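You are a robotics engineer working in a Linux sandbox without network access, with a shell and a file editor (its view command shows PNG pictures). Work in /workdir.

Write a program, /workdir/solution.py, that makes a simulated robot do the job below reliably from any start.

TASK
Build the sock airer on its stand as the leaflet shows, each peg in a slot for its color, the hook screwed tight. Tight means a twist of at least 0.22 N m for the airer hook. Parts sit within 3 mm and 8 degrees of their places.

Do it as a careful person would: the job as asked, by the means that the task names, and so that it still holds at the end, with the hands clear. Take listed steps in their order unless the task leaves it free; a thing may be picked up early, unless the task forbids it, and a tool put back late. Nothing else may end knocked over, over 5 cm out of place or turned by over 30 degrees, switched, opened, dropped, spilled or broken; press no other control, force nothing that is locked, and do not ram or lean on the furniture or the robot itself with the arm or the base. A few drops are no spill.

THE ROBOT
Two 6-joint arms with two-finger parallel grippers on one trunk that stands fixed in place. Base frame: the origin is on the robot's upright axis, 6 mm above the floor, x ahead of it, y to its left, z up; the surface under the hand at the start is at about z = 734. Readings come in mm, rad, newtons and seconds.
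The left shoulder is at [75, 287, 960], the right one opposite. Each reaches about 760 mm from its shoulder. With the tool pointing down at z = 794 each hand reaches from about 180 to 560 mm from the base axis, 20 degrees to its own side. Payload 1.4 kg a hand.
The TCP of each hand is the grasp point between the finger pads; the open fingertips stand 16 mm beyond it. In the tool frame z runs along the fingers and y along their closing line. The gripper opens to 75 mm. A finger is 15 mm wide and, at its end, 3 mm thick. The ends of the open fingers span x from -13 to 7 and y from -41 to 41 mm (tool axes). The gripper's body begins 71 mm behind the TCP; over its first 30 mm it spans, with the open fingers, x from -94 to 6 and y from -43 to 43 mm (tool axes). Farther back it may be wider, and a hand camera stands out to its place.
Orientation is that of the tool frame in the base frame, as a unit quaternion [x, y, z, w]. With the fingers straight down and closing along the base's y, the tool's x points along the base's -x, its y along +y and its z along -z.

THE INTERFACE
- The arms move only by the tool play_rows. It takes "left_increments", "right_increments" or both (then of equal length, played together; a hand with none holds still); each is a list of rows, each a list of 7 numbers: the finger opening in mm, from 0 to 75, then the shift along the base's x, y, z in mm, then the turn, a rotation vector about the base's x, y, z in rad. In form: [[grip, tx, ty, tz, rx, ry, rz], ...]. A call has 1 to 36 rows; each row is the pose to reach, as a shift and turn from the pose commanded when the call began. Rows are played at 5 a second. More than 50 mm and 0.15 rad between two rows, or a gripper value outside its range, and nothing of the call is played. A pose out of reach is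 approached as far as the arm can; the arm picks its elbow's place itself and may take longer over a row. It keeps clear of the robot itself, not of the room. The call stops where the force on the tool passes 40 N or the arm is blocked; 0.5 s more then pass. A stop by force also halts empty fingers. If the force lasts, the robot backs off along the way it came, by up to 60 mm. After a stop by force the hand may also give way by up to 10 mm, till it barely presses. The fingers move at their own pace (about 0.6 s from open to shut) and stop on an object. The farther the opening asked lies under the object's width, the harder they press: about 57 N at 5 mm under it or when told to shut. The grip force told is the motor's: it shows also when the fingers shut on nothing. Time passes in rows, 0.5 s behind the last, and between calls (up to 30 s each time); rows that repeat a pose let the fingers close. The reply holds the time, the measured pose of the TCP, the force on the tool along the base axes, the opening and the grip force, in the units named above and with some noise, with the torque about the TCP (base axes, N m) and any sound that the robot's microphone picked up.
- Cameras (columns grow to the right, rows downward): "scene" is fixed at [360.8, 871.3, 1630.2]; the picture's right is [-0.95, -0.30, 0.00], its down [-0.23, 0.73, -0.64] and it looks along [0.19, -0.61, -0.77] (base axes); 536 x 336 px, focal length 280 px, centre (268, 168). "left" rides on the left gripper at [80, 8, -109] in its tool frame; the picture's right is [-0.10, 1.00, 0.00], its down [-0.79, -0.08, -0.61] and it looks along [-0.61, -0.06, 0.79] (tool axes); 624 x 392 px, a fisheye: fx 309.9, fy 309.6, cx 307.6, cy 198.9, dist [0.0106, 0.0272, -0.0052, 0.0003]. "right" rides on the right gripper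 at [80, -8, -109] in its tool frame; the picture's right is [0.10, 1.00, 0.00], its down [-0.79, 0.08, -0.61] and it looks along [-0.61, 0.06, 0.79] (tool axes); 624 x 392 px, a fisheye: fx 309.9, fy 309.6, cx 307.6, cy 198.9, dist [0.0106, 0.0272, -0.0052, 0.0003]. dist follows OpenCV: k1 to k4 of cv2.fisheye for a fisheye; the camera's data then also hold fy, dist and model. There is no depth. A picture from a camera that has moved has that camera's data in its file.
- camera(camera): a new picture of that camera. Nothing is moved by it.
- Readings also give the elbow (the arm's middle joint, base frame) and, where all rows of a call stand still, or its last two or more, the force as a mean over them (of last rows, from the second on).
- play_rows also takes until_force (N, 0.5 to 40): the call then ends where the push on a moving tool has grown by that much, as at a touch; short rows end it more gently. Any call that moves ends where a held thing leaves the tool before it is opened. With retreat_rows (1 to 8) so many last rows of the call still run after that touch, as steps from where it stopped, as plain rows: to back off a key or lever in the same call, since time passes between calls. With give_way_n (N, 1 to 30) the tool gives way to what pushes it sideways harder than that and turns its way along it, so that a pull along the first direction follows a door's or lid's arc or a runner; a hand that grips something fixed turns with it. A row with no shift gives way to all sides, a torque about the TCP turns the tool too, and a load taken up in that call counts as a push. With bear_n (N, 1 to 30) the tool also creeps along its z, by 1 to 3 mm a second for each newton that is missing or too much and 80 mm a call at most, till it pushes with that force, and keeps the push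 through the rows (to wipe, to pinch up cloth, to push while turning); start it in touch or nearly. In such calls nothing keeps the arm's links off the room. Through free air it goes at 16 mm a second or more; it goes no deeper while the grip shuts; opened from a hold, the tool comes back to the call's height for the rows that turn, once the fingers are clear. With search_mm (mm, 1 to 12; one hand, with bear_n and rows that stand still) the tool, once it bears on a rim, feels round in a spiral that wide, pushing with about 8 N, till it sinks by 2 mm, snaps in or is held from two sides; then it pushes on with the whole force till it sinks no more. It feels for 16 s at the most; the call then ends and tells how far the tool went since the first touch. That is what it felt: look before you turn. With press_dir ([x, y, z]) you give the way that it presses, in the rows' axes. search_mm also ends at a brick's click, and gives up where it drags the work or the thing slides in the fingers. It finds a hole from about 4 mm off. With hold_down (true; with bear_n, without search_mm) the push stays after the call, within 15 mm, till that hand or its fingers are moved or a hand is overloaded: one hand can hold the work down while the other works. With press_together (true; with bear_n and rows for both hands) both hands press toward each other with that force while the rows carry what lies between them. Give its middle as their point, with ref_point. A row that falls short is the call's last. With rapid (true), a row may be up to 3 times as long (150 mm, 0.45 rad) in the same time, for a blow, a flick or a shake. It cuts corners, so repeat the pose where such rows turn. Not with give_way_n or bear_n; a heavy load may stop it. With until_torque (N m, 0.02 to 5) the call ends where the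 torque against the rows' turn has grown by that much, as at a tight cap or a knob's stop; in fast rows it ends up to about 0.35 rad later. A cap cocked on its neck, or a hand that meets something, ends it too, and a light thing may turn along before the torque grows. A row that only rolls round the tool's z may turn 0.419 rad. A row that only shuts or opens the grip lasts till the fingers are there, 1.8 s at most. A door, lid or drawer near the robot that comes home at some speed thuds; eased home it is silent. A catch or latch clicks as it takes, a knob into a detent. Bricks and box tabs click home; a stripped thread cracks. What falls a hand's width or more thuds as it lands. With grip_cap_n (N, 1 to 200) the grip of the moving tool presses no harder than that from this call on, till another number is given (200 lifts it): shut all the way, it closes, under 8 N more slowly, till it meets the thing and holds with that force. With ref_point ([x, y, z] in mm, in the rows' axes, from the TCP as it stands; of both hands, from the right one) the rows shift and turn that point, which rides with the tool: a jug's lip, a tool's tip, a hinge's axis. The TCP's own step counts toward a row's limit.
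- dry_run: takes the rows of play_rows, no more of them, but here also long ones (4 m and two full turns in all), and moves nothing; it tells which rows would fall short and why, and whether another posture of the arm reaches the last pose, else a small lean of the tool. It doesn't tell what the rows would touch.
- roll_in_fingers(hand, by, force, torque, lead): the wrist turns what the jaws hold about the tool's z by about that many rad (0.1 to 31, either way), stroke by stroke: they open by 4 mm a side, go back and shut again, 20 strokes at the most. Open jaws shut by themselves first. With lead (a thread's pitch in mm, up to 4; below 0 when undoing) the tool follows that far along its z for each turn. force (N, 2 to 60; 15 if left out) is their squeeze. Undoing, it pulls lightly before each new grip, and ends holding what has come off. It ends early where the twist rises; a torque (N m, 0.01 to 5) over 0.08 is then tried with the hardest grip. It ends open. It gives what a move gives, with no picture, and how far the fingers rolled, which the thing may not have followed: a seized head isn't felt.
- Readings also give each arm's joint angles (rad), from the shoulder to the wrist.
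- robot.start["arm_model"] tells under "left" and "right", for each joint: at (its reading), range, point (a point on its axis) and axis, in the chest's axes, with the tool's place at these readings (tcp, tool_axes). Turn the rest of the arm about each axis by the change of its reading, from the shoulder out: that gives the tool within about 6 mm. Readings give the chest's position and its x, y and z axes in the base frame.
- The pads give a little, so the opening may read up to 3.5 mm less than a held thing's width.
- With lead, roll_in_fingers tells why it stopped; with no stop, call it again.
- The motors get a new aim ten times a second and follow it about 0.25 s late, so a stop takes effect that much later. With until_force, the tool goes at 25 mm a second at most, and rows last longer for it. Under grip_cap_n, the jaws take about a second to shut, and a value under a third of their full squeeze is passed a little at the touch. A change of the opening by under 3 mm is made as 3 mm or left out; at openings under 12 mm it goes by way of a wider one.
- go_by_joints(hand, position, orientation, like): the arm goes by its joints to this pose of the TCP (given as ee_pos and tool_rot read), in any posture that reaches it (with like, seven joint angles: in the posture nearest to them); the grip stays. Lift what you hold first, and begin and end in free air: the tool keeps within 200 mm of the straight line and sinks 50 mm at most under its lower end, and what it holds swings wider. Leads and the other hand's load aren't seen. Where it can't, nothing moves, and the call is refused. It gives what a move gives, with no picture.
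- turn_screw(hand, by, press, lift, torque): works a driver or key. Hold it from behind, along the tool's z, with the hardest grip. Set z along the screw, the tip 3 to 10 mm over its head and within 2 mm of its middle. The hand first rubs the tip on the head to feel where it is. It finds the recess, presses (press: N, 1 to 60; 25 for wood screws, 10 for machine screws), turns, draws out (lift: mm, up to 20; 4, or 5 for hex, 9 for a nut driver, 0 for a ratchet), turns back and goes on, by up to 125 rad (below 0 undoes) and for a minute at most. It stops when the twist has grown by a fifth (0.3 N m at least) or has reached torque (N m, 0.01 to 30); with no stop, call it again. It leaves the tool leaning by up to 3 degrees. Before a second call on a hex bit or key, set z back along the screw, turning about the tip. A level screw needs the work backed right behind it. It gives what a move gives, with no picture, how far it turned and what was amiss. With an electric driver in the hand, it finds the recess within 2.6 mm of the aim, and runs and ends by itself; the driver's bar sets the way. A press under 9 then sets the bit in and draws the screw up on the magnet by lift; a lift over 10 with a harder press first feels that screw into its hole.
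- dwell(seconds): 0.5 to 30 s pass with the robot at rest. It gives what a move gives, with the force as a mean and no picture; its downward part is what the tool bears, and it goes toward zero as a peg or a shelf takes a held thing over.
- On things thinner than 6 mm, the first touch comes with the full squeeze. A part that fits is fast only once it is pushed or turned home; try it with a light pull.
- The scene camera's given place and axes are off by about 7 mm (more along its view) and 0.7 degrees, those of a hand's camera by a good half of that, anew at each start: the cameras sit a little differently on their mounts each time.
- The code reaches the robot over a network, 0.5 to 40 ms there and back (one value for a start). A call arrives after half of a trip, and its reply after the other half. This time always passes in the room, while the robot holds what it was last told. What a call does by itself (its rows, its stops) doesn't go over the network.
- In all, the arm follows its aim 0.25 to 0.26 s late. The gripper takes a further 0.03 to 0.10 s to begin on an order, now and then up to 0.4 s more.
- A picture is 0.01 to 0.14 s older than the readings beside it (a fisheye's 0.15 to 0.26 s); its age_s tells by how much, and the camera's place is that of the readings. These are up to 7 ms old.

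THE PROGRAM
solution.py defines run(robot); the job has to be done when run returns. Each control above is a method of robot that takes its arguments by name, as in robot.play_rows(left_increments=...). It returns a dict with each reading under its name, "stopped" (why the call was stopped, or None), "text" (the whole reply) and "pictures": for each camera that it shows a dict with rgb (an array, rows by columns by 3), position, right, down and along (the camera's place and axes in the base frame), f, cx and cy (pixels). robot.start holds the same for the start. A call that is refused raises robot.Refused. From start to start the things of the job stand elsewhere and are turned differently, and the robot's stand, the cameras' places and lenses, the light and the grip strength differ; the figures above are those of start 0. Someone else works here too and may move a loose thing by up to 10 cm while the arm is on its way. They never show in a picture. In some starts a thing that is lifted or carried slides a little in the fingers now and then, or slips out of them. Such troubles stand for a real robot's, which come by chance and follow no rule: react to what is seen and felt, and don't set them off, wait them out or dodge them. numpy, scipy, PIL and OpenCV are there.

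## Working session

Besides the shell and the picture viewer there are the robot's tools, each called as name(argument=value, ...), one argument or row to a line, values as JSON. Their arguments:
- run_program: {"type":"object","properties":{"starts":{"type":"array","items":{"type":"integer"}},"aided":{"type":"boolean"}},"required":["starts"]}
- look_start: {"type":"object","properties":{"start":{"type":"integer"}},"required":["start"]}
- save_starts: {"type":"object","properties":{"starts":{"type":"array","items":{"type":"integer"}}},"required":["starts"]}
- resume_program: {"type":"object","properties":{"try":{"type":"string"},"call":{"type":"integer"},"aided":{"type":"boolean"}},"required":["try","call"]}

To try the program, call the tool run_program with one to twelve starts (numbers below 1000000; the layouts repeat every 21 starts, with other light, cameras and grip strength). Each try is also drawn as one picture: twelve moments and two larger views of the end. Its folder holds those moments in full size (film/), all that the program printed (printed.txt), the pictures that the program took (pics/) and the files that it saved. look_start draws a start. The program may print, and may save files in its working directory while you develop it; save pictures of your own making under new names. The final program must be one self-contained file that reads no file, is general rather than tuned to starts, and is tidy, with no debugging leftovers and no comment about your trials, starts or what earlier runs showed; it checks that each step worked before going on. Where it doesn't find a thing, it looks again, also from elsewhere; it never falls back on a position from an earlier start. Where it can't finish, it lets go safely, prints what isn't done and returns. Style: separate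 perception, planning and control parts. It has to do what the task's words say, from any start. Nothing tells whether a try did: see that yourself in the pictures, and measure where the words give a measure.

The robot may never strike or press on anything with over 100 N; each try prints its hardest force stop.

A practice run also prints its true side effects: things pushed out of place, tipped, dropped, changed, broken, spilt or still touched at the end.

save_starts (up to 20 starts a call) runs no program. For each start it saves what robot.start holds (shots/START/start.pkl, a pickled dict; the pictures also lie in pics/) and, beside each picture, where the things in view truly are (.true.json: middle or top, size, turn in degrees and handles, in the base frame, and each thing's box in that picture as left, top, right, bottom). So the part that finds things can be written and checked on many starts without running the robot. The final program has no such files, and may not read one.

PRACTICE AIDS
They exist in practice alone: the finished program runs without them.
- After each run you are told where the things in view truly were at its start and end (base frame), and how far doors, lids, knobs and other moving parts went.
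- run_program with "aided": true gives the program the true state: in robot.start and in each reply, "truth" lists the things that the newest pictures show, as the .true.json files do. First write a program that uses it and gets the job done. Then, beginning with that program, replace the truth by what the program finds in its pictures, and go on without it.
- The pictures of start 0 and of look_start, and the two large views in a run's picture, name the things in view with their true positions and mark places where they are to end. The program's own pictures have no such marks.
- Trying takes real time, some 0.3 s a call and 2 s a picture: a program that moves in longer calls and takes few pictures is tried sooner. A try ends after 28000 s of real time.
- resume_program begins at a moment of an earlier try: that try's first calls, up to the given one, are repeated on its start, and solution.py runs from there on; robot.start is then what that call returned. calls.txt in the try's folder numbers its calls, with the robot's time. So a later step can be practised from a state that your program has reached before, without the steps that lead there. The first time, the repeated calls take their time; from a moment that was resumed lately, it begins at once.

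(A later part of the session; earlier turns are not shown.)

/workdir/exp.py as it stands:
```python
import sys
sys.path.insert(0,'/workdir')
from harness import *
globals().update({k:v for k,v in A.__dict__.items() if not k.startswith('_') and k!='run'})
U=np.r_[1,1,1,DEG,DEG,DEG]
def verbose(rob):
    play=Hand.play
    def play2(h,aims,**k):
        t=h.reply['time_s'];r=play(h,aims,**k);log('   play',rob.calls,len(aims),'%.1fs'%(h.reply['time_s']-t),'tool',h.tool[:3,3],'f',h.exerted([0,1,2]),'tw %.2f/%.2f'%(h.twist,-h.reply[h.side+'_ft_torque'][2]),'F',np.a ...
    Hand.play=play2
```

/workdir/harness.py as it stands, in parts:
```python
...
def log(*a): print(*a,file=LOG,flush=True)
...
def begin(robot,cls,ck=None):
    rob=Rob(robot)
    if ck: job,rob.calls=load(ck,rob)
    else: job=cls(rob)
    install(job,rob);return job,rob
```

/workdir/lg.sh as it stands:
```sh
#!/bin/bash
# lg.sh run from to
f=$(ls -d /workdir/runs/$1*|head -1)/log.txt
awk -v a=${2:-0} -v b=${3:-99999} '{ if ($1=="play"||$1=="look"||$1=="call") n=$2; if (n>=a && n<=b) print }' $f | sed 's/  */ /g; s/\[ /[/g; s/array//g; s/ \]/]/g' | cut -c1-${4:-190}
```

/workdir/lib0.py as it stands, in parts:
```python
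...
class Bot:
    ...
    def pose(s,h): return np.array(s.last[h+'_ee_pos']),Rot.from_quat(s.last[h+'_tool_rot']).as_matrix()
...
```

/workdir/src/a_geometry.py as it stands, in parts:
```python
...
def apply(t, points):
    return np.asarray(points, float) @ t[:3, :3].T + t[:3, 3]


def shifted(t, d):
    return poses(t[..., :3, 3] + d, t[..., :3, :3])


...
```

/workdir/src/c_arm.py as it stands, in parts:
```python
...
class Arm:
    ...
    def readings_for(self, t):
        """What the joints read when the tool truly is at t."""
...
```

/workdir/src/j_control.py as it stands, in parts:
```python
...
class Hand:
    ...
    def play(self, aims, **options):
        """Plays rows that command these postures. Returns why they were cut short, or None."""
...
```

```bash
cd /workdir && cat src/k_scout.py src/l_worker.py src/m_builder.py
```

```text
# =============================================================================
# The scout: moves the cameras about and keeps the model of the world up to date.
# =============================================================================

TABLE_GUESS = 734.0
UNSEEN_HEIGHT = 115.0
WORK_RADIUS = 800.0
ON_TABLE = sigmas(4, 4, 0.15, 0.2, 0.05, 1.5)
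ROLLED_ABOUT = sigmas(2, 2, 2, 3, 5, 8)
IN_SLOT = sigmas(0.6, 0.6, 0.15, 0.8, 0.8, 1.5)
INNER_VIEWS = {'left': (-45, -15, 15, 45, 75, 105), 'right': (35, 5, -25, -55)}
OUTER_VIEWS = {'left': (90, 65, 40, 15, -10, -35), 'right': (25, 0, -25, -50)}


class Scout:
    def __init__(self, robot):
        self.world = world = World(robot.start, TABLE_GUESS)
        self.hands = {world.arms[side]: Hand(robot, world, side) for side in HANDS}
        self.rack, self.stand = world.declare('rack', RACK), world.declare('stand', STAND)
        self.spine, self.cover, self.hook = (world.declare(*what) for what in (('spine', SPINE), ('cover strip', COVER), ('hook', HOOK)))
        self.bars = [world.declare('cross bar', BAR) for _ in range(3)]
        self.pegs = [world.declare('peg', PEGS[colour]) for _, colour in RACK_SLOTS]
        self.parked = set()
        self.top = self.table_top = None

    # ----- getting about

    def knows(self, body):
        return body in self.world.bodies

    def bench(self):
        """The stand's pose, turned so that its y points away from the robot."""
        t = self.world.pose_of(self.stand)
        return t if t[:2, 1] @ t[:2, 3] > 0 else t @ flat_pose((0, 0, 0), math.pi)

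    def easel(self):
        """A box for the leaflet, which leans back behind the stand and behind whatever lies there."""
        bench, foot = self.bench(), 175.0
        for shape, t, scale in (self.world.solid(body) for body in self.world.bodies if body.parent is None):
            points = apply(inv(bench) @ t, shape_balls(shape, scale)[:, :3])
            foot = max(foot, points[np.abs(points[:, 0]) < 330, 1].max(initial=0) + 25)
        return bench @ pose((0, foot, 0), rot(-X * 25 * DEG)) @ pose((0, 100, 200)), np.array([300.0, 100.0, 200.0])

    def space(self, without=(), extra=()):
        world = self.world
        solids = [world.solid(body) for body in world.bodies if body not in without and not isinstance(body.root.parent, Arm)]
        if not self.knows(self.stand):
            return Space(world.table + UNSEEN_HEIGHT, solids)
        return Space(world.table, [*solids, *extra], (TRUNK, self.easel()))

    def balls(self, hand):
        balls = gripper_balls(max(hand.gap, hand.grip))
        if hand.held:
            balls = np.r_[balls, carried(shape_balls(hand.held.shape, self.world.scale), hand.held.local)]
        return balls

    def go(self, hand, q):
        self.make_room_for(hand)
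        self.travel(hand, q)

    def travel(self, hand, q):
        way = find_way(hand.arm, hand.q, q, self.space(), self.balls(hand))
        trouble = hand.travel(way) if way else 'no free way'
        if trouble:
            raise Trouble(trouble)

    def park(self, hand):
        if hand not in self.parked:
            self.travel(hand, posture_at(hand.arm, 65 * DEG, 270, 1030, 8 * DEG))
            self.parked.add(hand)

    def make_room_for(self, hand):
        for other in self.hands.values():
            if other is not hand:
                self.park(other)
        self.parked.discard(hand)

    def look(self, hand):
        view = hand.look()
        self.world.arrive(view)
        return view

    def observe(self, hand, *bodies):
        """Fits the model to a new picture; tells whether these bodies show as they should."""
        world, view = self.world, self.look(hand)
        before = best = world.save()
        best_share, supports = 0.45, {}
        for reaches in ((7, 3.5, 2), (16, 9, 4, 2), (36, 24, 14, 7, 3.5, 2)):
            view.support = {}
            if reaches[0] > 20:
                world.doubt(view.arm)
            world.fit(view, reaches=reaches)
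            share = Support.pooled(view.support.values()).share
            if share > best_share:
                best, best_share, supports = world.save(), share, view.support
            world.restore(before)
            if best_share > 0.72 and all(supports.get(body, Support()).good for body in bodies):
                break
        world.restore(best)
        view.support, hand.view = supports, view
        return all(supports.get(body, Support()).good for body in bodies)

    def look_from(self, hand, q):
        self.go(hand, q)
        return self.look(hand)

    def look_at(self, hand, point, distance, roll=None):
        space, balls = self.space(), self.balls(hand)
        for q in viewpoints(hand.arm, hand.lens, point, distance, roll):
            if space.clearance(hand.arm.true_tool(q), balls) > 30:
                return self.look_from(hand, q)
        return None

    # ----- the first look round

    def sight_rack(self, view):
        world = self.world
        found = find_rack(view.picture, world.camera(view), world.table)
        if found:
            place, caps, pixels = found
            if not self.knows(self.rack):
                world.attach(self.rack, None, place, sigmas(40, 40, 0.15, 0.05, 0.05, 10))
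                for peg, (slot, _) in zip(self.pegs, RACK_SLOTS):
                    world.attach(peg, self.rack, pose(slot), IN_SLOT)
            world.fit_points(view, self.rack, caps, pixels, 2.0)
            world.fit(view)

    def calibrate(self):
        """Learns each arm's errors from its own fingers and from the rack, seen in several postures."""
        world, hands = self.world, list(self.hands.values())[::-1]
        views = [self.look(hand) for hand in hands]
        for view in views:
            world.fit_fingers(view)
        for view in views:
            if not self.knows(self.rack):
                self.sight_rack(view)
        for azimuth, hand in itertools.product((-15, -45, 15, 45), hands):
            if not self.knows(self.rack):
                self.sight_rack(self.look_from(hand, posture_at(hand.arm, azimuth * DEG, 320, 1030, 15 * DEG)))
        if not self.knows(self.rack):
            raise Trouble('the peg rack is not in sight')
        for hand in hands:
            for roll, distance in ((0, 330), (-80, 250), (-35, 360), (35, 240), (80, 310)):
                view = self.look_at(hand, apply(world.pose_of(self.rack), Z * RACK_SIZE[2]), distance, roll * DEG)
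                if view:
                    self.sight_rack(view)
                    views.append(view)
        return views

    def sweep(self, azimuths, radius, height, pitch):
        views = []
        for hand in self.hands.values():
            for azimuth in azimuths[hand.side]:
                views.append(self.look_from(hand, posture_at(hand.arm, azimuth * DEG, radius, height, pitch * DEG)))
                self.world.fit(views[-1])
        return views

    def survey(self):
        world, loose = self.world, [self.cover, self.spine, *self.bars, self.hook]
        views = self.calibrate()
        for ring_of_views in ((INNER_VIEWS, 330, 1040, 10), (OUTER_VIEWS, 500, 1010, 28)):
            views += self.sweep(*ring_of_views)
            self.search([self.stand], views)
            if self.knows(self.stand):
                self.search(loose, views)
                world.start_over()
                for view in views[:2]:
                    world.fit_fingers(view)
                for view in views:
                    world.arrive(view)
                    world.fit(view)
                self.search(loose, views)
                if all(map(self.knows, loose)):
                    break
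        if not self.knows(self.stand):
            raise Trouble('the stand is not in sight')
        world.anchor(self.stand)
        self.map_table(views, loose)
        for hand in self.hands.values():
            self.polish(hand)

    def polish(self, hand):
        """Looks at the stand from the postures in which the arm's model is least sure."""
        world, arm = self.world, hand.arm
        options = viewpoints(arm, hand.lens, apply(world.pose_of(self.stand), Z * POST_TOP / 2), 170, least_elbow=0.45)
        options = options[np.linspace(0, len(options) - 1, min(len(options), 150)).astype(int)]
        options = options[self.space().clearance(arm.true_tool(options), self.balls(hand)) > 45]
        for _ in range(min(len(options), 3)):
            note('unsure', max(world.uncertainty(arm, q) for q in options))
            self.go(hand, max(options, key=lambda q: world.uncertainty(arm, q)))
            self.observe(hand)

    def map_table(self, views, loose):
        """Finds the part of the table that things can be put on: it looks bare and lies about the kit."""
        world, bench = self.world, self.bench()
        self.top = TopView([Sight.of(world, view, loose) for view in views], world.table + 5)
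        for body in filter(self.knows, loose):
            self.top.cover_up(*world.solid(body))
        kit = np.vstack([apply(t, shape_balls(shape, scale)[:, :3]) for shape, t, scale in map(world.solid, world.bodies)])
        kit = apply(inv(bench), kit)
        about = self.top.region(apply(bench, corners(kit.min(0) - (200, 60, 0), np.maximum(kit.max(0) + (200, 0, 0), 130))))
        _, patches = cv2.connectedComponents((about & (cv2.blur(self.top.maps[None], (3, 3)) > 0.45)).astype(np.uint8))
        self.table_top = patches == np.bincount(patches[patches > 0]).argmax()

    # ----- finding what has no place

    def best_views(self, body, views, count=3):
        world = self.world
        solid, solids = world.solid(body), [world.solid(other) for other in world.bodies]

        def worth(view):
            camera = world.camera(view)
            away = camera[:3, 3] - solid[1][:3, 3]
            return len(view.picture.predict_edges(camera, solid, solids).point) * away[2] / norm(away) ** 2

        return sorted(views, key=worth)[::-1][:count]

    def try_place(self, body, parent, local, sigma, views):
        """Puts a body at a supposed place and tells how well the pictures bear that out."""
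        world = self.world
        world.attach(body, parent, local, sigma)
        supports = []
        for view in self.best_views(body, views):
            world.arrive(view)
            world.fit(view, [body])
            supports.append(view.support.pop(body, Support()))
        return Support.pooled(supports)

    def adopt_best(self, body, candidates, views, enough=np.inf):
        """Of (score, parent, pose, sigma) candidates, keeps the best that the pictures bear out."""
        world = self.world
        before = best = world.save()
        best_score = -np.inf
        for score, *place in candidates:
            support = self.try_place(body, *place, views)
            if support.good and score + support.share > best_score:
                best_score, best = score + support.share, world.save()
            world.restore(before)
            if best_score >= enough:
                break
        world.restore(best)
        return best is not before

    def search(self, bodies, views):
        world, top = self.world, None
        bodies = [body for body in bodies if not self.knows(body)]
        sights = [Sight.of(world, view) for view in views] if bodies else []
        for body in bodies:
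            if body is self.hook:
                for spot, witnesses in spots_of(sights, world.table + 14, GREEN, (15, 40)):
                    if norm(spot - self.bench()[:3, 3]) < WORK_RADIUS and self.adopt_best(body, (
                            (score, None, place, ROLLED_ABOUT) for score, place in hook_poses(spot, witnesses, world.table, world.scale)), views):
                        break
            else:
                top = top or TopView(sights, world.table + 8)
                places = top.matches(body.shape.material[0], *(world.scale * (body.shape.high - body.shape.low)[:2]))
                if self.adopt_best(body, ((0, None, place, ON_TABLE) for place in places), views, enough=0):
                    top.cover_up(*world.solid(body))
# =============================================================================
# The worker: takes one part and puts it somewhere, looking before and after each step.
# =============================================================================

SLIP = sigmas(2, 0.3, 2, 0.7, 2.5, 0.7)
SEATED = sigmas(0.5, 0.5, 1.0, 1.0, 1.0, 1.5)
SQUEEZE = 8.0


class Worker(Scout):
    def looseness(self, body):
        """How a body may have shifted since it was last touched."""
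        if isinstance(body.parent, Arm):
            return np.sqrt(np.kron(np.eye(2), body.local[:3, :3] ** 2) @ SLIP ** 2)
        return body.sigma / 4

    def check_grip(self, hand, *others):
        """Looks how the part sits in the fingers now, and whether the other bodies show as they should."""
        world, body = self.world, hand.held
        if hand.gap < hand.held_width - 5:
            hand.held = None
            world.lose(body)
            raise Trouble(f'the {body.name} slipped out of the fingers')
        world.loosen(body, self.looseness(body))
        self.observe(hand, body, *others)
        if not hand.view.support.get(body, Support()).good:
            slips = [pose((x, 0, z), rot(Y * pitch * DEG)) for x, z, pitch in grid((0, -6, 6, -13, 13), (0, 6, -6), (0, -9, 9, -20, 20)).T]
            sigma = self.looseness(body)
            if not self.adopt_best(body, ((0, hand.arm, slip @ body.local, sigma) for slip in slips), [hand.view]):
                return False
        return all(hand.view.support.get(other, Support()).share > 0.5 for other in others)

    def take(self, hand, leg):
        world, source = self.world, leg.source
        body = source.body

        def target(height=0.0):
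            return shifted(world.pose_of(body) @ leg.grasp, Z * height)

        hand.grip = min(FULL_GAP, leg.width + source.play)
        self.go(hand, hand.arm.readings_for(target(HOVER + 12)))
        world.loosen(body, self.looseness(body))
        if not self.observe(hand, body):
            raise Trouble(f'the {body.name} is not where it was')
        hand.move_to(target(14))
        hand.settle(target(14), 1.5, 3)
        hand.nudge(difference(target(), hand.tool), 7)
        world.loosen(body, self.looseness(body))
        self.observe(hand, body)
        if not hand.settle(target(), 1.0):
            hand.move_to(shifted(hand.tool, Z * HOVER))
            raise Trouble(f'the fingers did not get round the {body.name}')
        off = difference(inv(hand.tool) @ target(), np.eye(4)) * (1, 0, 1, 0, 1, 0)
        hand.set_grip(leg.width - SQUEEZE)
        if abs(hand.gap - leg.width + 1) > 4:
            hand.set_grip(leg.width + source.play)
            hand.move_to(shifted(hand.tool, Z * HOVER))
            raise Trouble(f'the {body.name} is not between the fingers')
        world.attach(body, hand.arm, nudged(np.eye(4), off) @ inv(leg.grasp), np.zeros(6))
        hand.held, hand.held_width = body, hand.gap
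        hand.move_to(shifted(hand.tool, Z * source.lift), -1.0)
        self.check_grip(hand)

    def put(self, hand, goal):
        world, body = self.world, hand.held
        parents = [goal.parent] if goal.parent else []

        def target(height=0.0):
            return shifted(world.placed(goal.parent, goal.local), Z * height) @ inv(body.local)

        self.go(hand, hand.arm.readings_for(target(goal.lift)))
        for attempt in range(4):
            self.check_grip(hand, *parents)
            hand.move_to(target(goal.depth + 6))
            if goal.parent:
                self.check_grip(hand, *parents)
                hand.settle(target(goal.depth + 4))
            left = hand.lower(target(), goal.depth or np.inf, 6.0 if goal.parent else 3.0)
            if goal.parent and left > 2.5:
                hand.feel_for_hole()
                left = hand.lower(target(), np.inf, 8.0)
            hand.press(1.5)
            self.check_grip(hand, *parents)
            note('left %.1f' % left, 'off', difference(world.pose_of(body), world.placed(goal.parent, goal.local)) / np.r_[1, 1, 1, DEG, DEG, DEG])
            if hand.tool[2, 3] - target()[2, 3] < (2.5 if goal.parent else 5):
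                return
            hand.move_to(shifted(hand.tool, Z * (target(goal.lift) - hand.tool)[2, 3]), -1.0)
        raise Trouble(f'the {body.name} does not go into its place')

    def let_go(self, hand, goal):
        world, body = self.world, hand.held
        local = goal.local if goal.parent else world.local_to(None, world.pose_of(body))
        hand.set_grip(hand.held_width + goal.play)
        hand.held = None
        if goal.parent:
            world.attach(body, goal.parent, local, SEATED)
        else:
            world.attach(body, None, settled(body.shape, world.scale, local), ROLLED_ABOUT if body is self.hook else ON_TABLE)
        hand.move_to(shifted(hand.tool, Z * (HOVER + 12)))
        seen = self.observe(hand, body)
        note('seat', difference(body.local, local) / np.r_[1, 1, 1, DEG, DEG, DEG])
        return seen

    def carry_out(self, leg):
        hand = self.hands[leg.arm]
        self.take(hand, leg)
        self.put(hand, leg.goal)
        return self.let_go(hand, leg.goal)
# =============================================================================
# The builder: the leaflet's steps.
# =============================================================================

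BAR_SEATS = [flat_pose((x, 0, SPINE_HEIGHT), math.pi / 2) for x in (0, -NOTCH_PITCH, NOTCH_PITCH)]
SPINE_SEAT, COVER_SEAT = pose(Z * POST_TOP), pose(Z * (SPINE_HEIGHT + BAR_HEIGHT))
HOOK_SEAT = pose(Z * (SPINE_HEIGHT + BAR_HEIGHT + COVER_HEIGHT))
HOOK_PLAY = 30.0


class Builder(Worker):
    # ----- stations

    def ghosts(self):
        """The airer as it will stand."""
        world = self.world
        spine = world.placed(self.stand, SPINE_SEAT)
        parts = [(SPINE, np.eye(4)), (COVER, COVER_SEAT)] + [(BAR, seat) for seat in BAR_SEATS]
        return [(shape, spine @ world.sized(seat), world.scale) for shape, seat in parts]

    def source(self, body):
        depth = PEG_REACH * self.world.scale if body.parent else 0.0
        play = HOOK_PLAY if body is self.hook and body.local[2, 2] > 0.8 else JAW_PLAY
        return Station(body.parent, body.local, self.world.pose_of(body), depth, play=play, body=body)

    def seats(self, parent, local, depth, yaws=(0, math.pi)):
        turned = [local @ flat_pose((0, 0, 0), yaw) for yaw in yaws]
        return [Station(parent, one, self.world.placed(parent, one), depth * self.world.scale) for one in turned]

    def stops(self, body, attitudes=None, count=200):
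        """Free places on the table, away from where the airer will stand."""
        world, top = self.world, self.top
        free = self.table_top.copy()
        for other in world.bodies:
            if other is not body and other.parent is None:
                free &= ~top.footprint(*world.solid(other))
        free &= ~top.region(np.vstack([apply(t, shape_balls(shape, scale)[:, :3]) for shape, t, scale in self.ghosts()]))
        room = cv2.distanceTransform(free.astype(np.uint8), cv2.DIST_L2, 5) * top.CELL
        attitudes = [resting(body.shape, world.scale, r, np.zeros(2)) for r in attitudes or [world.pose_of(body)[:3, :3]]]
        found = free_places(top, room, shape_balls(body.shape, world.scale), attitudes, world.pose_of(body)[:3, 3], count)
        return [Station(None, local, world.placed(None, local), cost=0.03 * max(0, 45 - left)) for local, left in found]

    def standing_stops(self, body):
        """Places where the hook, lying now, can be stood up; it may be let go leaning a little."""
        across = unit(np.cross(self.world.pose_of(body)[2, :3], Z))
        stops = self.stops(body, [rot(across * lean * DEG) for lean in (0, -8, 8, -15, 15)], 500)
        for stop in stops:
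            stop.cost += 25 * (1 - stop.local[2, 2])
            stop.play = HOOK_PLAY
        return stops

    def route(self, bodies, goals, clear=False):
        world, body = self.world, bodies[0]
        grasps = grasps_for(body.shape, world.scale, world.pose_of(body)[2, :3])
        without = bodies if len(bodies) == 1 else ()
        task = list(self.hands), grasps, self.space(without), [self.source(one) for one in bodies], goals
        cost, legs = (np.inf, None) if clear else plan_route(*task)
        if cost > REGRASP_COST + 1:
            cost, legs = plan_route(*task, self.stops(body), self.space(without, self.ghosts()) if clear else None)
        note('route', body.name, '%.1f' % cost, [(leg.arm.side, leg.grasp[:3, 3], leg.goal.place[:3, 3]) for leg in legs or []])
        return legs

    def deliver(self, bodies, goals):
        for _ in range(6):
            legs = self.route(bodies, goals())
            self.carry_out(legs[0])
            if len(legs) == 1:
                return legs[0].source.body

    def in_the_way(self, body):
        points = apply(self.world.pose_of(body), shape_balls(body.shape, self.world.scale)[:, :3])
        points[:, 2] = self.world.table + POST_TOP + SPINE_HEIGHT
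        return Space(0, self.ghosts()).box_distances(points).min() < 30
```

```bash
cd /workdir && grep -n "checkpoint\|route" runs/025_start1/log.txt | cut -c1-220; wc -l runs/025_start1/log.txt; grep -n "def \|^class " src/f_detect.py; cat ed.py dbg.py mont.py dev.py
```

```text
1:route hook 6.1 [('right', array([-1.2,  6. ,  6.7]), array([ 567.6, -383.6,  749.6])), ('right', array([-1.2,  6. , 12.1]), array([329.9, -65.9, 736.4]))]
34:route hook 2.4 [('right', array([-2.3,  6.3, 11.5]), array([ 547. , -385.3,  736.4]))]
71:checkpoint stood call 164 cpu 13
72:route spine 0.0 [('left', array([-2.9,  0. , 18.5]), array([494.9,  75.1, 806.1]))]
194 runs/025_start1/log.txt
5:def colour_masks(picture):
15:def blobs(picture, camera, height, colours, sizes, usable=True):
29:def find_rack(picture, camera, table):
56:def material_odds(picture):
60:    def within(value, low, high, soft):
70:def silhouette(picture, camera, solids, skip=None):
83:class Sight:
90:    def of(world, view, without=()):
95:    def pixels(self, points):
98:    def shows(self, points):
104:    def likeness(self, solids, colour):
114:    def wire_contrast(self, places, scale):
125:    def hole_contrast(self, places, scale):
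134:def resting(shape, scale, r, xy):
140:def lying(shape, roll):
148:def settled(shape, scale, local):
157:def spots_of(sights, height, colour, sizes):
161:    def worth(entry):
174:def hook_poses(spot, witnesses, table, scale, most=4):
190:class TopView:
195:    def __init__(self, sights, height, low=(-350, -750), high=(1000, 1200)):
216:    def cells(self, places):
221:    def region(self, points):
226:    def footprint(self, shape, t, scale, margin=0.0):
229:    def matches(self, material, length, width, most=4):
236:        def scores(centres, yaws):
237:            def mean(kind, points):
258:    def cover_up(self, shape, t, scale):
def sub(f,a,b):
    f='/workdir/src/'+[n for n in __import__('os').listdir('/workdir/src') if n.startswith(f+'_')][0] if len(f)==1 else f
    s=open(f).read();assert s.count(a)==1,(f,a,s.count(a));open(f,'w').write(s.replace(a,b))
from harness import *
globals().update({k:v for k,v in A.__dict__.items() if not k.startswith('_') and k!='run'})
from mont import mont
U=np.r_[1,1,1,DEG,DEG,DEG]
def snap(run,n):
    W,arm,post,pic=load(glob.glob(f'/workdir/runs/{run}*/dbg/{n:04d}.pkl')[0])
    return W,View(arm,post,Picture(pic,arm.mount(),post.gap)),pic['rgb']
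def resid(W,v,rgb,box,zoom=4,gain=6):
    im=cv2.resize(rgb[...,::-1],None,fx=zoom,fy=zoom,interpolation=cv2.INTER_CUBIC);c=W.camera(v);sol={b:W.solid(b) for b in W.bodies}
    for b in W.bodies:
        e=v.picture.find_edges(v.picture.predict_edges(c,sol[b],sol.values()),2.5)
        if not len(e.point): continue
        m=W.residuals(v,b,e)[0];p0=e.pixel-m[:,None]*e.normal
        for p,n,r in zip(p0,e.normal,m):
            P=lambda x:tuple((((x+0.5)*zoom-0.5)*8).astype(int))
            cv2.line(im,P(p),P(p+n*r*gain),(0,0,255),1,cv2.LINE_AA,3);cv2.circle(im,P(p),10,(255,0,0),-1,cv2.LINE_AA,3)
    return im[box[1]*zoom:box[3]*zoom,box[0]*zoom:box[2]*zoom]
import sys, cv2, numpy as np
def mont(files, out, cols, scale=1.0, crop=None):
    ims=[]
    for f in files:
        im=cv2.imread(f) if isinstance(f,str) else f
        if crop: im=im[crop[1]:crop[3],crop[0]:crop[2]]
        im=cv2.resize(im,None,fx=scale,fy=scale,interpolation=cv2.INTER_CUBIC if scale>1 else cv2.INTER_AREA)
        if isinstance(f,str): cv2.putText(im,'/'.join(f.split('/')[-3:]).replace('/pics/',' ')[:-4],(3,12),0,0.4,(0,255,255),1)
        ims.append(im)
    h=max(i.shape[0] for i in ims); w=max(i.shape[1] for i in ims)
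    rows=(len(ims)+cols-1)//cols
    M=np.zeros((rows*h,cols*w,3),np.uint8)
    for k,i in enumerate(ims):
        M[k//cols*h:k//cols*h+i.shape[0],k%cols*w:k%cols*w+i.shape[1]]=i
    cv2.imwrite(out,M)
if __name__=='__main__':
    a=sys.argv
    crop=None if a[4]=='-' else [int(x) for x in a[4].split(',')]
    mont(a[5:],a[1],int(a[2]),float(a[3]),crop)
import glob,pickle,time,sys
def build(parts='abcdefghijklm'):
    return '\n\n'.join(open(f).read().rstrip()+'\n' for f in sorted(glob.glob('/workdir/src/*.py')) if f.split('/')[-1][0] in parts)
```

```bash
cd /workdir && ./lg.sh 025 165 215 200; cat src/f_detect.py | sed -n 56,190p
```

```text
 play 165 28 7.0s tool [166.5 -553.1 1028.9] f [-0.2 -0.1 1.1] tw -0.03/0.04 F [1. -1.2 1.7] gap 57.6 
 play 166 26 108.9s tool [560. 328.3 791.1] f [-0.3 0.1 -0.7] tw -0.03/-0.01 F [0.1 -0.4 0.9] gap 38.9 
 look 167 l 0.99 spine:125/1.00/41/1.00 d1.8
 truth cover[1.3 3.9 1.6] spine[-3. 3.1 0.8] cross[-3.4 3.1 1.6] cross[-3.5 2.7 1.5] cross[-3.4 3.4 1.6] hook[-0.9 3.1 1.4] rackpegs[0.8 3.6 1.]
 play 168 3 1.4s tool [560.2 326.1 765.1] f [0.2 0.1 -1.2] tw -0.06/0.01 F [0.7 -0.2 -0.2] gap 38.9 
 play 169 2 0.9s tool [559.9 326.4 751.] f [0.2 -0.1 -1.1] tw -0.02/-0.00 F [-0.3 -0.1 1.1] gap 38.9 
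 look 170 l 0.97 spine:87/0.93/22/0.91 d0.5
 truth cover[1.3 3.9 1.6] spine[-3. 3. 0.7] cross[-3.4 3.1 1.6] cross[-3.5 2.8 1.5] cross[-3.4 3.4 1.6] hook[-0.9 3.1 1.4] rackpegs[0.8 3.6 1.]
 play 171 3 1.6s tool [559.2 326.7 749.9] f [0.2 0.1 -1.] tw -0.02/-0.05 F [1.9 -0.6 0.8] gap 27.1 
 play 172 4 1.3s tool [557.6 326.2 770.4] f [-0.5 0.1 3.5] tw 0.01/0.04 F [-3.7 -0.8 -1.6] gap 27.1 
 look 173 l 0.98 spine*:69/0.97/19/0.89 d0.7
 truth cover[1.3 4. 1.6] spine*[-3.1 2.9 0.3] cross[-3.3 3.1 1.6] cross[-3.5 2.7 1.5] cross[-3.4 3.4 1.5] hook[-0.9 3.1 1.4] rackpegs[0.8 3.7 1.]
 play 174 22 5.2s tool [494.4 82.6 861.6] f [0.3 -0.5 0.7] tw 0.00/-0.03 F [-0.7 1.4 -0.6] gap 27.1 
 look 175 l BAD 0.81 stand:41/0.71/19/0.37 d1.1 spine*:69/0.91/19/1.00 d0.1
 truth cover[1.4 4. 1.6] spine*[-2.1 3.2 0.3] cross[-3.4 3. 1.6] cross[-3.6 2.8 1.5] cross[-3.5 3.4 1.5] hook[-0.8 3.1 1.4] rackpegs[1.7 3.1 1.]
 play 176 2 1.7s tool [493.8 80.6 845.9] f [-0.1 -0.2 1.4] tw 0.03/0.06 F [1.9 0. -0.9] gap 27.1 
 look 177 l BAD 0.81 stand:39/0.67/19/0.32 d2.8 spine*:69/0.87/19/0.95 d0.2
 truth cover[1.3 4. 1.6] spine*[-0.6 6.3 1.1] cross[-3.4 3.1 1.6] cross[-3.5 2.8 1.5] cross[-3.4 3.4 1.5] hook[-0.9 3.1 1.4] rackpegs[1.4 3. 1.]
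 play 178 1 1.5s tool [495.1 78.9 846.9] f [0.3 -0.3 1.2] tw 0.04/0.03 F [3. -0.8 -1.9] gap 27.1 
 play 179 1 0.9s tool [493.5 77.5 846.9] f [-0.1 0.1 2.4] tw -0.01/0.05 F [6.3 -3. -1.9] gap 27.1 
 play 180 1 0.7s tool [493.7 77.5 847.2] f [-0.2 0.2 2.9] tw -0.03/0.01 F [1.9 -1.3 -1.5] gap 27.1 
 play 181 1 0.8s tool [494.9 77.3 849.6] f [-0.2 0.2 2.5] tw -0.02/0.01 F [-1.4 0.5 -1.] gap 27.1 
 play 182 1 0.7s tool [494.8 77.4 849.5] f [-0.2 0.3 2.5] tw -0.03/-0.02 F [-0.9 0.6 -1.6] gap 27.1 
 play 183 1 0.7s tool [495.7 78.7 849.6] f [-0.3 0.3 2.6] tw -0.01/-0.07 F [-5.6 1.7 -2.7] gap 27.1 
 play 184 1 0.8s tool [496.2 79.5 848.9] f [-0.1 0.1 1.6] tw 0.03/-0.03 F [-4.7 2.9 -1.8] gap 27.1 
 play 185 1 0.7s tool [496.2 79.6 846.8] f [-0.1 0.1 1.2] tw 0.04/0.07 F [2. -0.8 -1.] gap 27.1 
 play 186 1 0.8s tool [497. 79.2 846.3] f [0. -0. 0.4] tw 0.06/-0.01 F [-0.9 0.4 -2.1] gap 27.1 
 play 187 1 0.7s tool [496.7 79. 845.1] f [0.1 -0.1 -0.3] tw 0.08/0.01 F [-2.3 1.2 0.9] gap 27.1 
 play 188 1 0.7s tool [496.8 78.9 845.] f [0.2 -0.4 -1.6] tw 0.10/0.01 F [4.5 -2.3 3.] gap 27.1 
 play 189 1 0.8s tool [496.2 78.5 844.4] f [0.6 -0.4 -2.6] tw 0.06/0.05 F [1.7 -0.8 5.] gap 27.1 
 play 190 1 0.9s tool [495.9 78.3 843.7] f [0.8 -0.4 -3.5] tw 0.05/0.06 F [-3.3 3.2 4.1] gap 27.1 
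 play 191 2 0.9s tool [495.3 77.7 843.7] f [0.2 -0.1 -6.2] tw 0.01/0.01 F [-2.7 2.6 6.3] gap 27.1 
 call 192 play_rows None the left tool went since the first touch: [0.3, -0.2, -0.1]
 play 192 3 16.7s tool [495.7 78.4 842.7] f [-0.3 -0.1 -5.5] tw 0.07/-0.01 F [-3.7 1.7 6.6] gap 27.1 {'bear_n': 7, 'search_mm': 4, 'press_dir': [0, 0, -1]} 
 play 193 1 0.8s tool [495.9 79.1 842.6] f [-0.1 -0.1 -7.9] tw -0.00/0.03 F [1.6 -1.5 6.9] gap 27.1 
 play 194 3 1.1s tool [496.3 79.2 843.9] f [0.1 -0. -1.9] tw -0.05/0.07 F [-2.5 0.7 0.5] gap 27.1 
 look 195 l 0.82 stand:30/0.83/11/0.55 d1.2 spine*:72/0.79/22/0.95 d0.2
 truth cover[1.2 4. 1.6] spine*[-0.9 5.2 -0.1] cross[-3.3 3.1 1.6] cross[-3.4 2.8 1.5] cross[-3.3 3.4 1.5] hook[-0.9 3.1 1.4] rackpegs[1.4 2.8 0.9]
left 19.3 off [0.3 -1.2 20.7 -0.7 -0.3 -0.2]
 play 196 5 1.9s tool [495.4 79.2 866.6] f [-0. -0. 2.2] tw -0.06/-0.01 F [-5.9 2. -2.3] gap 27.1 
 look 197 l 0.78 stand:32/0.69/11/0.45 d2.0 spine*:72/0.88/22/0.91 d0.1
 truth cover[1.2 3.9 1.6] spine*[-1.5 6.5 -1.5] cross[-3.3 3.2 1.6] cross[-3.4 2.9 1.5] cross[-3.3 3.5 1.5] hook[-0.9 3. 1.4] rackpegs[1.6 3. 1.]
 play 198 3 1.4s tool [491.3 80.8 845.4] f [0.3 0. 0.1] tw -0.07/0.03 F [2.4 0. 2.8] gap 27.1 
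 look 199 l 0.85 stand:40/0.75/20/0.50 d1.1 spine*:73/0.89/22/1.00 d0.0
 truth cover[1.1 3.9 1.6] spine*[-0.6 5.5 -0.1] cross[-3.3 3.2 1.6] cross[-3.3 2.9 1.5] cross[-3.3 3.5 1.5] hook[-1. 3. 1.4] rackpegs[1.3 2.9 1.]
 play 200 1 1.4s tool [494.8 80.7 843.8] f [0.1 -0. 1.5] tw -0.10/-0.03 F [-5.4 2.8 -1.5] gap 27.1 
 play 201 1 0.7s tool [495.8 80.7 844.4] f [-0.4 0.1 3.2] tw -0.10/0.01 F [-0.3 0.4 -1.6] gap 27.1 
 play 202 1 0.8s tool [495.7 80. 846.] f [-0.5 0. 3.4] tw -0.09/-0.00 F [-0.1 -0.2 -1.8] gap 27.1 
 play 203 1 0.7s tool [496.3 78.9 849.2] f [-0.3 -0.1 2.7] tw -0.09/-0.01 F [1.2 0.7 -1.6] gap 27.1 
 play 204 1 0.7s tool [496.3 78.5 849.] f [-0.3 -0.1 2.7] tw -0.08/-0.01 F [0.3 0.7 -2.] gap 27.1 
 play 205 1 0.8s tool [496.9 78.1 852.] f [0. -0.4 1.2] tw -0.05/-0.03 F [-1.9 1. -2.1] gap 27.1 
 play 206 1 0.9s tool [495. 78.4 849.1] f [0. -0.4 1.6] tw -0.04/0.05 F [-4. 2.3 -2.4] gap 27.1 
 play 207 1 0.7s tool [495. 78.2 846.] f [0. -0.5 1.4] tw -0.04/0.01 F [0.4 -0.5 -1.1] gap 27.1 
 play 208 1 0.9s tool [494.7 77.8 844.2] f [0.2 -0.4 0.9] tw -0.02/0.04 F [3.9 -3.2 0.9] gap 27.1 
 play 209 1 0.8s tool [494.6 77.9 844.2] f [0.3 -0.4 0.2] tw -0.01/0.05 F [5.8 -3. 2.] gap 27.1 
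 play 210 1 0.7s tool [494.8 78.4 843.3] f [0.3 -0.4 -0.4] tw -0.00/0.03 F [-0.7 0.4 2.] gap 27.1 
 play 211 1 0.8s tool [494.9 78.7 843.1] f [0.4 -0.5 -1.1] tw 0.01/0.03 F [-0.7 0.9 2.9] gap 27.1 
 play 212 1 0.7s tool [494.8 79.4 843.] f [0.7 -0.6 -2.1] tw -0.05/-0.02 F [-3.2 1.6 3.] gap 27.1 
 play 213 1 0.7s tool [494.9 79.1 843.1] f [0.9 -0.6 -3.1] tw -0.05/0.07 F [-2.5 2.1 3.2] gap 27.1 
 play 214 2 1.1s tool [493.8 79.2 842.4] f [0.1 0.1 -5.8] tw -0.04/0.03 F [-5.4 2.2 4.8] gap 27.1 
 call 215 play_rows None the left tool went since the first touch: [0.3, -0.2, -0.2]
 play 215 3 16.9s tool [494.9 78.7 842.3] f [0. 0.1 -5.9] tw -0.00/0.02 F [2.4 -1.4 8.4] gap 27.1 {'bear_n': 7, 'search_mm': 4, 'press_dir': [0, 0, -1]} 
def material_odds(picture):
    """For each pixel, how much it looks like table, wood, the brown strip, the dark stand or the green knob."""
    lightness, yellowness, redness = np.moveaxis(picture.features, -1, 0)

    def within(value, low, high, soft):
        return np.clip(np.minimum(value - low, high - value) / soft + 0.5, 0, 1)

    return {TABLE: within(lightness, -0.2, 1, 0.1) * within(yellowness, -0.13, 0.13, 0.08) * within(redness, -0.07, 0.07, 0.04),
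            WOOD: within(lightness, -0.42, 1, 0.1) * within(yellowness, 0.2, 1.2, 0.1) * within(redness, 0.03, 0.27, 0.05),
            BROWN: within(lightness, -0.9, -0.2, 0.1) * within(yellowness, 0.15, 1.2, 0.1) * within(redness, 0.2, 0.7, 0.08),
            DARK: within(lightness, -2, -0.3, 0.1) * within(yellowness, -0.3, 0.12, 0.08) * within(redness, -0.14, 0.1, 0.05),
            GREEN: within(yellowness, -0.15, 0.8, 0.1) * within(redness, -1.2, -0.22, 0.1)}


def silhouette(picture, camera, solids, skip=None):
    covered = np.zeros(picture.free.shape, np.uint8)
    for shape, t, scale in solids:
        for piece, material in zip(shape.pieces, shape.material):
            if material == skip:
                continue
            points = apply(inv(camera) @ t, scale * (piece if len(piece) > 8 else (piece[:, None] + piece).reshape(-1, 3) / 2))
            if points[:, 2].min() > 0:
                cv2.fillConvexPoly(covered, cv2.convexHull((8 * picture.lens.project(points)).round().astype(np.int32)), 1, shift=3)
    return covered


@dataclass
class Sight:
    """A picture, where it was taken from, and its pixels that no known thing covers."""
    picture: Picture
    camera: np.ndarray
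    usable: np.ndarray

    @staticmethod
    def of(world, view, without=()):
        camera = world.camera(view)
        covered = silhouette(view.picture, camera, [world.solid(body) for body in world.bodies if body not in without])
        return Sight(view.picture, camera, view.picture.free & (cv2.dilate(covered, np.ones((3, 3), np.uint8)) == 0))

    def pixels(self, points):
        return self.picture.lens.project(apply(inv(self.camera), points))

    def shows(self, points):
        uv = self.pixels(points)
        free = self.picture.is_free(uv)
        u, v = np.moveaxis(np.where(free[..., None], uv, 0).round().astype(int), -1, 0)
        return free & self.usable[v, u]

    def likeness(self, solids, colour):
        """For each solid, how well its outline agrees with the patch of this colour that it lies on."""
        masks = [silhouette(self.picture, self.camera, [solid], STEEL) for solid in solids]
        x, y, w, h = cv2.boundingRect(np.bitwise_or.reduce(masks))
        window = np.s_[y:y + h, x:x + w]
        usable = self.usable[window]
        patch = colour_masks(self.picture)[colour][window] & usable
        masks = np.array([mask[window] > 0 for mask in masks]) & usable
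        return ((masks & patch).sum((1, 2)) + 1) / ((masks | patch).sum((1, 2)) + 10)

    def wire_contrast(self, places, scale):
        """For each pose of the hook, how much a thin line stands out where its wire would be."""
        wire = scale * np.concatenate([np.linspace(a, b, 3, endpoint=False) for a, b in zip(WIRE[:-1], WIRE[1:])])
        points = np.array([apply(t, wire) for t in places])
        across = unit(np.cross(np.gradient(points, axis=1), points - self.camera[:3, 3]))
        left, a, b, c, right = (self.picture.sample(self.picture.features, self.pixels(points + d * across))
                                for d in (-4.5, -1.1, 0, 1.1, 4.5))
        contrast = np.mean([np.minimum(*(np.linalg.norm(v - side, axis=-1) for side in (left, right))) for v in (a, b, c)], 0)
        contrast = np.clip(contrast - 0.7 * np.linalg.norm(left - right, axis=-1), 0, 0.1)
        return (np.sqrt(contrast) * self.shows(points)).mean(1)

    def hole_contrast(self, places, scale):
        """For each pose of the hook, whether the knob's hole shows dark where it should."""
        points = np.array([apply(t, scale * np.r_[ring(2, 0, 6), ring(9, 0, 6)]) for t in places])
        lightness = self.picture.sample(self.picture.features, self.pixels(points))[..., 0]
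        facing = np.array([t[:3, 2] @ unit(t[:3, 3] - self.camera[:3, 3]) for t in places])
        darkness = np.median(lightness[:, 6:], axis=1) - lightness[:, :6].min(1)
        return np.clip(darkness - 0.12, -0.12, 0.12) * np.clip(3 * facing - 0.6, 0, 1)


def resting(shape, scale, r, xy):
    """The pose on the table with this attitude and with the first piece's middle over xy."""
    points = scale * np.vstack(shape.pieces) @ r.T
    return pose(np.r_[xy - (scale * r @ shape.pieces[0].mean(0))[:2], -points[:, 2].min()], r)


def lying(shape, roll):
    """The attitude in which a thing that is rolled so lies on its first piece and on its far end, which points along x."""
    way = np.sign(shape.pieces[-1][:, 2].mean() - shape.pieces[0][:, 2].mean())
    r = turns(1, way * (90 + np.arange(20)) * DEG) @ rot(Z * roll)
    head, tail = ((np.vstack(pieces) @ r[:, 2].T).min(0) for pieces in (shape.pieces[:1], shape.pieces[1:]))
    return r[np.abs(head - tail).argmin()]


def settled(shape, scale, local):
    """The pose on the table that a thing falls into from one that is near it."""
    r = local[:3, :3]
    if shape.material[0] in (WOOD, BROWN) or r[2, 2] > 0.8:
        axis = r[:, np.abs(r[2]).argmax()]
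        r = rot(unit(np.cross(axis, Z * np.sign(axis[2]))) * math.acos(min(1, abs(axis[2])))) @ r
    return resting(shape, scale, r, apply(local, scale * shape.pieces[0].mean(0))[:2])


def spots_of(sights, height, colour, sizes):
    """Places where the pictures agree on a patch of a colour, the best attested first; with each, the sights that show it best."""
    found = [(sight, place) for sight in sights for _, _, place in blobs(sight.picture, sight.camera, height, [colour], sizes, sight.usable)]

    def worth(entry):
        sight, place = entry
        away = sight.camera[:3, 3] - place
        return sight.shows(place + np.r_[ring(22, 0), ring(50, -8)]).mean() ** 2 * away[2] / norm(away) ** 2

    while found:
        places = np.array([place for _, place in found])
        near = np.linalg.norm(places[:, None] - places, axis=2) < 14
        best = near[near.sum(1).argmax()]
        yield np.median(places[best], axis=0), sorted(itertools.compress(found, best), key=worth)[::-1][:4]
        found = list(itertools.compress(found, ~best))


def hook_poses(spot, witnesses, table, scale, most=4):
    """The likeliest poses on the table, with their scores, for a hook whose knob is at this spot."""
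    attitudes = [np.eye(3)] + [lying(HOOK, roll * DEG) for roll in (-110, -70, 70, 110)]
    places = [resting(HOOK, scale, rot(Z * yaw * DEG) @ r, spot[:2]) for r in attitudes for yaw in range(0, 360, 6)]
    scores = 0
    for sight, place in witnesses:
        raised = [shifted(t, np.r_[(place - spot)[:2], table]) for t in places]
        scores += (sight.likeness([(HOOK, t, scale) for t in raised], GREEN) + 2 * sight.wire_contrast(raised, scale)
                   + sight.hole_contrast(raised, scale))
    axes = np.array(places)[:, :3, 2]
    for _ in range(most):
        k = scores.argmax()
        yield scores[k] / len(witnesses), places[k]
        scores[axes @ axes[k] > 0.85] = -np.inf


class TopView:
```

```bash
cd /workdir && ls runs/025_start1/dbg | grep jpg | tr '\n' ' '; python mont.py v/a.png 2 0.65 - runs/025_start1/dbg/0175.jpg runs/025_start1/dbg/0177.jpg runs/025_start1/dbg/0195.jpg runs/025_start1/dbg/0199.jpg
```

```text
0114.jpg 0118.jpg 0124.jpg 0126.jpg 0133.jpg 0136.jpg 0138.jpg 0142.jpg 0152.jpg 0154.jpg 0161.jpg 0164.jpg 0167.jpg 0170.jpg 0173.jpg 0175.jpg 0177.jpg 0195.jpg 0197.jpg 0199.jpg 0218.jpg 0220.jpg 0222.jpg 0239.jpg 0241.jpg 0243.jpg 0262.jpg 
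```

View /workdir/v/a.png

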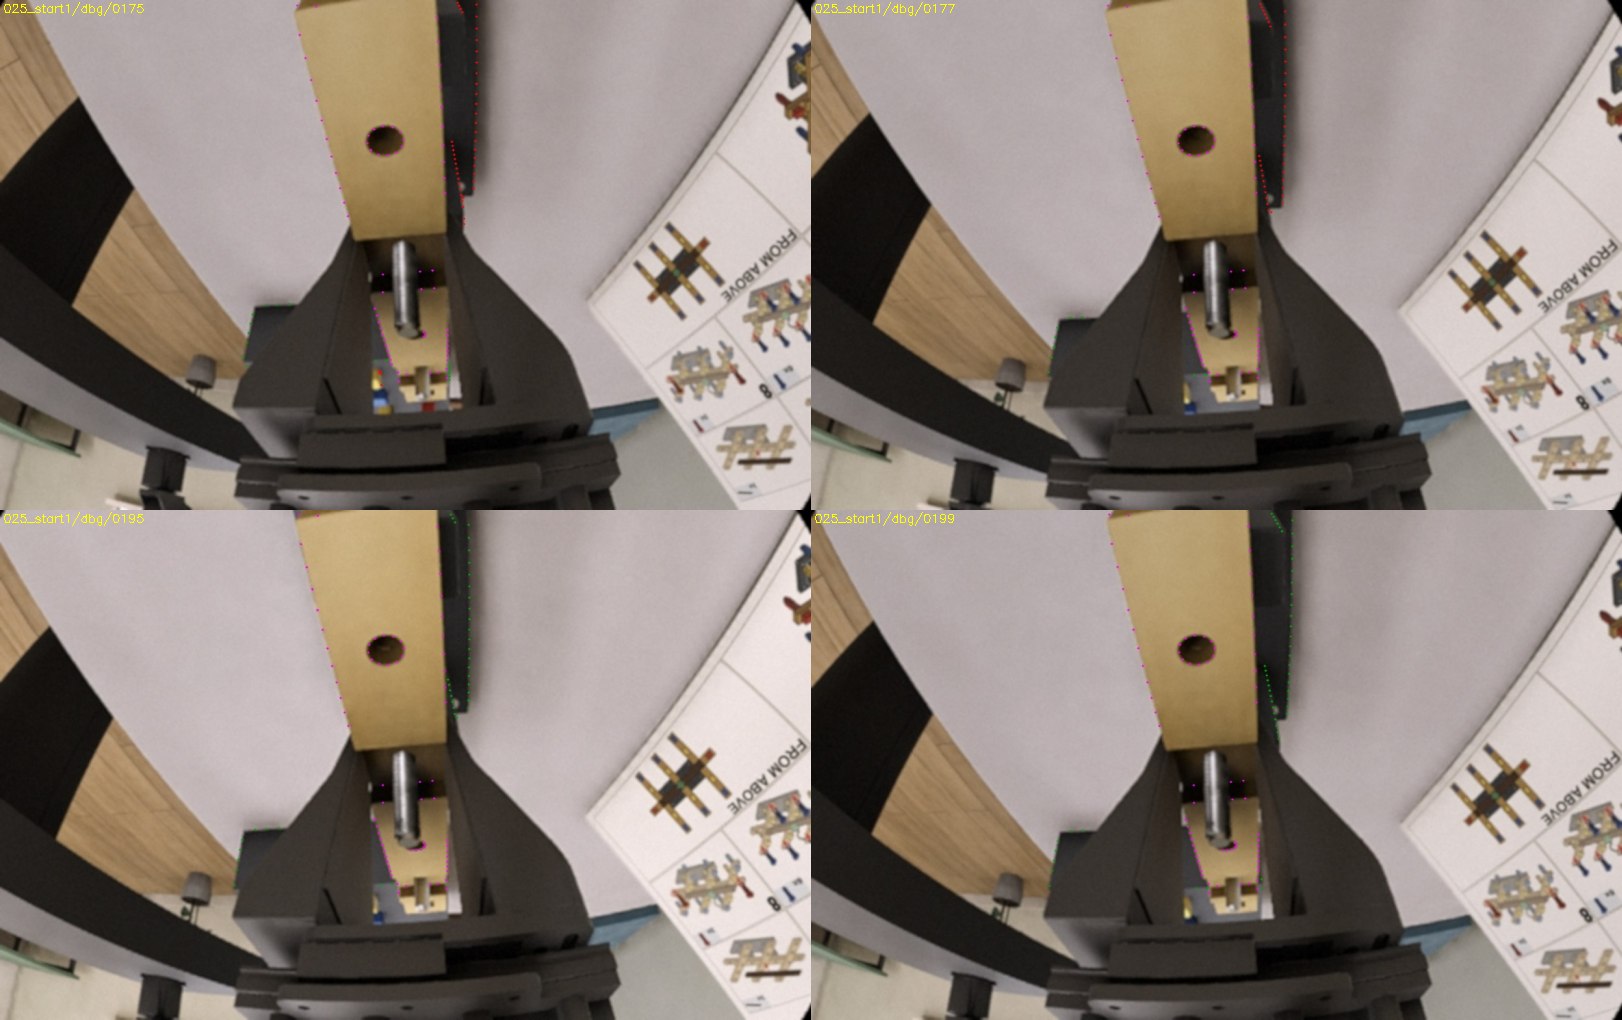

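```bash
cd /workdir && cat > solution.py <<'EOF'
import sys
sys.path.insert(0,'/workdir')
from exp import *
def run(robot):
    J,rob=begin(robot,Builder,'/workdir/runs/025_start1/ck_stood.pkl');W=J.world
    h=J.hands[W.arms['left']];arm=h.arm
    q0=arm.readings_for(pose((480,80,900),rot(Z*1.2)@DOWN))
    J.go(h,q0);q0=h.aim.copy()
    L=FRICTION_LEAD
    for s in list(np.arange(0,2.1,.25))+list(np.arange(1,-2.1,-.25))+list(np.arange(-1,1.6,.25)):
        h.play(np.array([q0+s*L]));log('ramp %5.2f'%s,(h.q-q0)*1000,(h.aim-h.q)*1000)
    rng=np.random.default_rng(0)
    for name,amps in (('d2',np.linspace(1.7,0.6,12)*(-1)**np.arange(12)),('d4',np.repeat(np.linspace(1.5,0.6,10)*(-1)**np.arange(10),2)),('d2b',np.linspace(2.5,0.6,20)*(-1)**np.arange(20))):
        for k in range(6):
            t=shifted(arm.fk(q0),rng.uniform(-4,4,3));q=arm.ik(t);t0=time.time()
            h.play(q+np.r_[amps,0][:,None]*L)
            log(name,(h.q-q)*1000,apply(arm.fk(h.q),Z*65)-apply(t,Z*65),'%.1f'%(time.time()-t0))
EOF
```

```text
(no output)
```

resume_program(
  try="025_start1",
  call=164,
)

```text
start 1: the program ran to its end; ended at 392 s after 53 calls; force stops 0; side effects: none; picture: runs/026_start1/film.png
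truly, at the start (base frame, mm): airer spine middle [566.0, 324.0, 755.0], turned -1.0 degrees; cross bar middle [481.0, 219.0, 737.0], turned 11.0 degrees; cross bar middle [559.0, 590.0, 737.0], turned -30.0 degrees; cross bar middle [596.0, 436.0, 737.0], turned 168.0 degrees; cover strip middle [585.0, -79.0, 736.0], turned 89.0 degrees; red hanging peg middle [451.0, -277.0, 774.0], turned -96.0 degrees; red hanging peg middle [359.0, -213.0, 774.0], turned -96.0 degrees; yellow hanging peg middle [316.0, -155.0, 774.0], turned -96.0 degrees; yellow hanging peg middle [304.0, -260.0, 774.0], turned -96.0 degrees; yellow hanging peg middle [347.0, -319.0, 774.0], turned -96.0 degrees; yellow hanging peg middle [414.0, -166.0, 774.0], turned -96.0 degrees; yellow hanging peg middle [402.0, -271.0, 774.0], turned -96.0 degrees; yellow hanging peg middle [445.0, -330.0, 774.0], turned -96.0 degrees; blue hanging peg middle [310.0, -207.0, 774.0], turned -96.0 degrees; blue hanging peg middle [298.0, -313.0, 774.0], turned -96.0 degrees; blue hanging peg middle [365.0, -160.0, 774.0], turned -96.0 degrees
truly, at the end (base frame, mm): airer spine middle [566.0, 324.0, 755.0], turned -1.0 degrees; cross bar middle [386.0, 536.0, 737.0], turned 92.0 degrees; cross bar middle [559.0, 590.0, 737.0], turned -30.0 degrees; cross bar middle [596.0, 436.0, 737.0], turned 168.0 degrees; cover strip middle [457.0, -458.0, 736.0], turned -21.0 degrees; red hanging peg middle [451.0, -277.0, 774.0], turned -96.0 degrees; red hanging peg middle [359.0, -213.0, 774.0], turned -96.0 degrees; yellow hanging peg middle [316.0, -155.0, 774.0], turned -96.0 degrees; yellow hanging peg middle [304.0, -260.0, 774.0], turned -96.0 degrees; yellow hanging peg middle [347.0, -319.0,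 774.0], turned -96.0 degrees; yellow hanging peg middle [414.0, -166.0, 774.0], turned -96.0 degrees; yellow hanging peg middle [402.0, -271.0, 774.0], turned -96.0 degrees; yellow hanging peg middle [445.0, -330.0, 774.0], turned -96.0 degrees; blue hanging peg middle [310.0, -207.0, 774.0], turned -96.0 degrees; blue hanging peg middle [298.0, -313.0, 774.0], turned -96.0 degrees; blue hanging peg middle [365.0, -160.0, 774.0], turned -96.0 degrees
```

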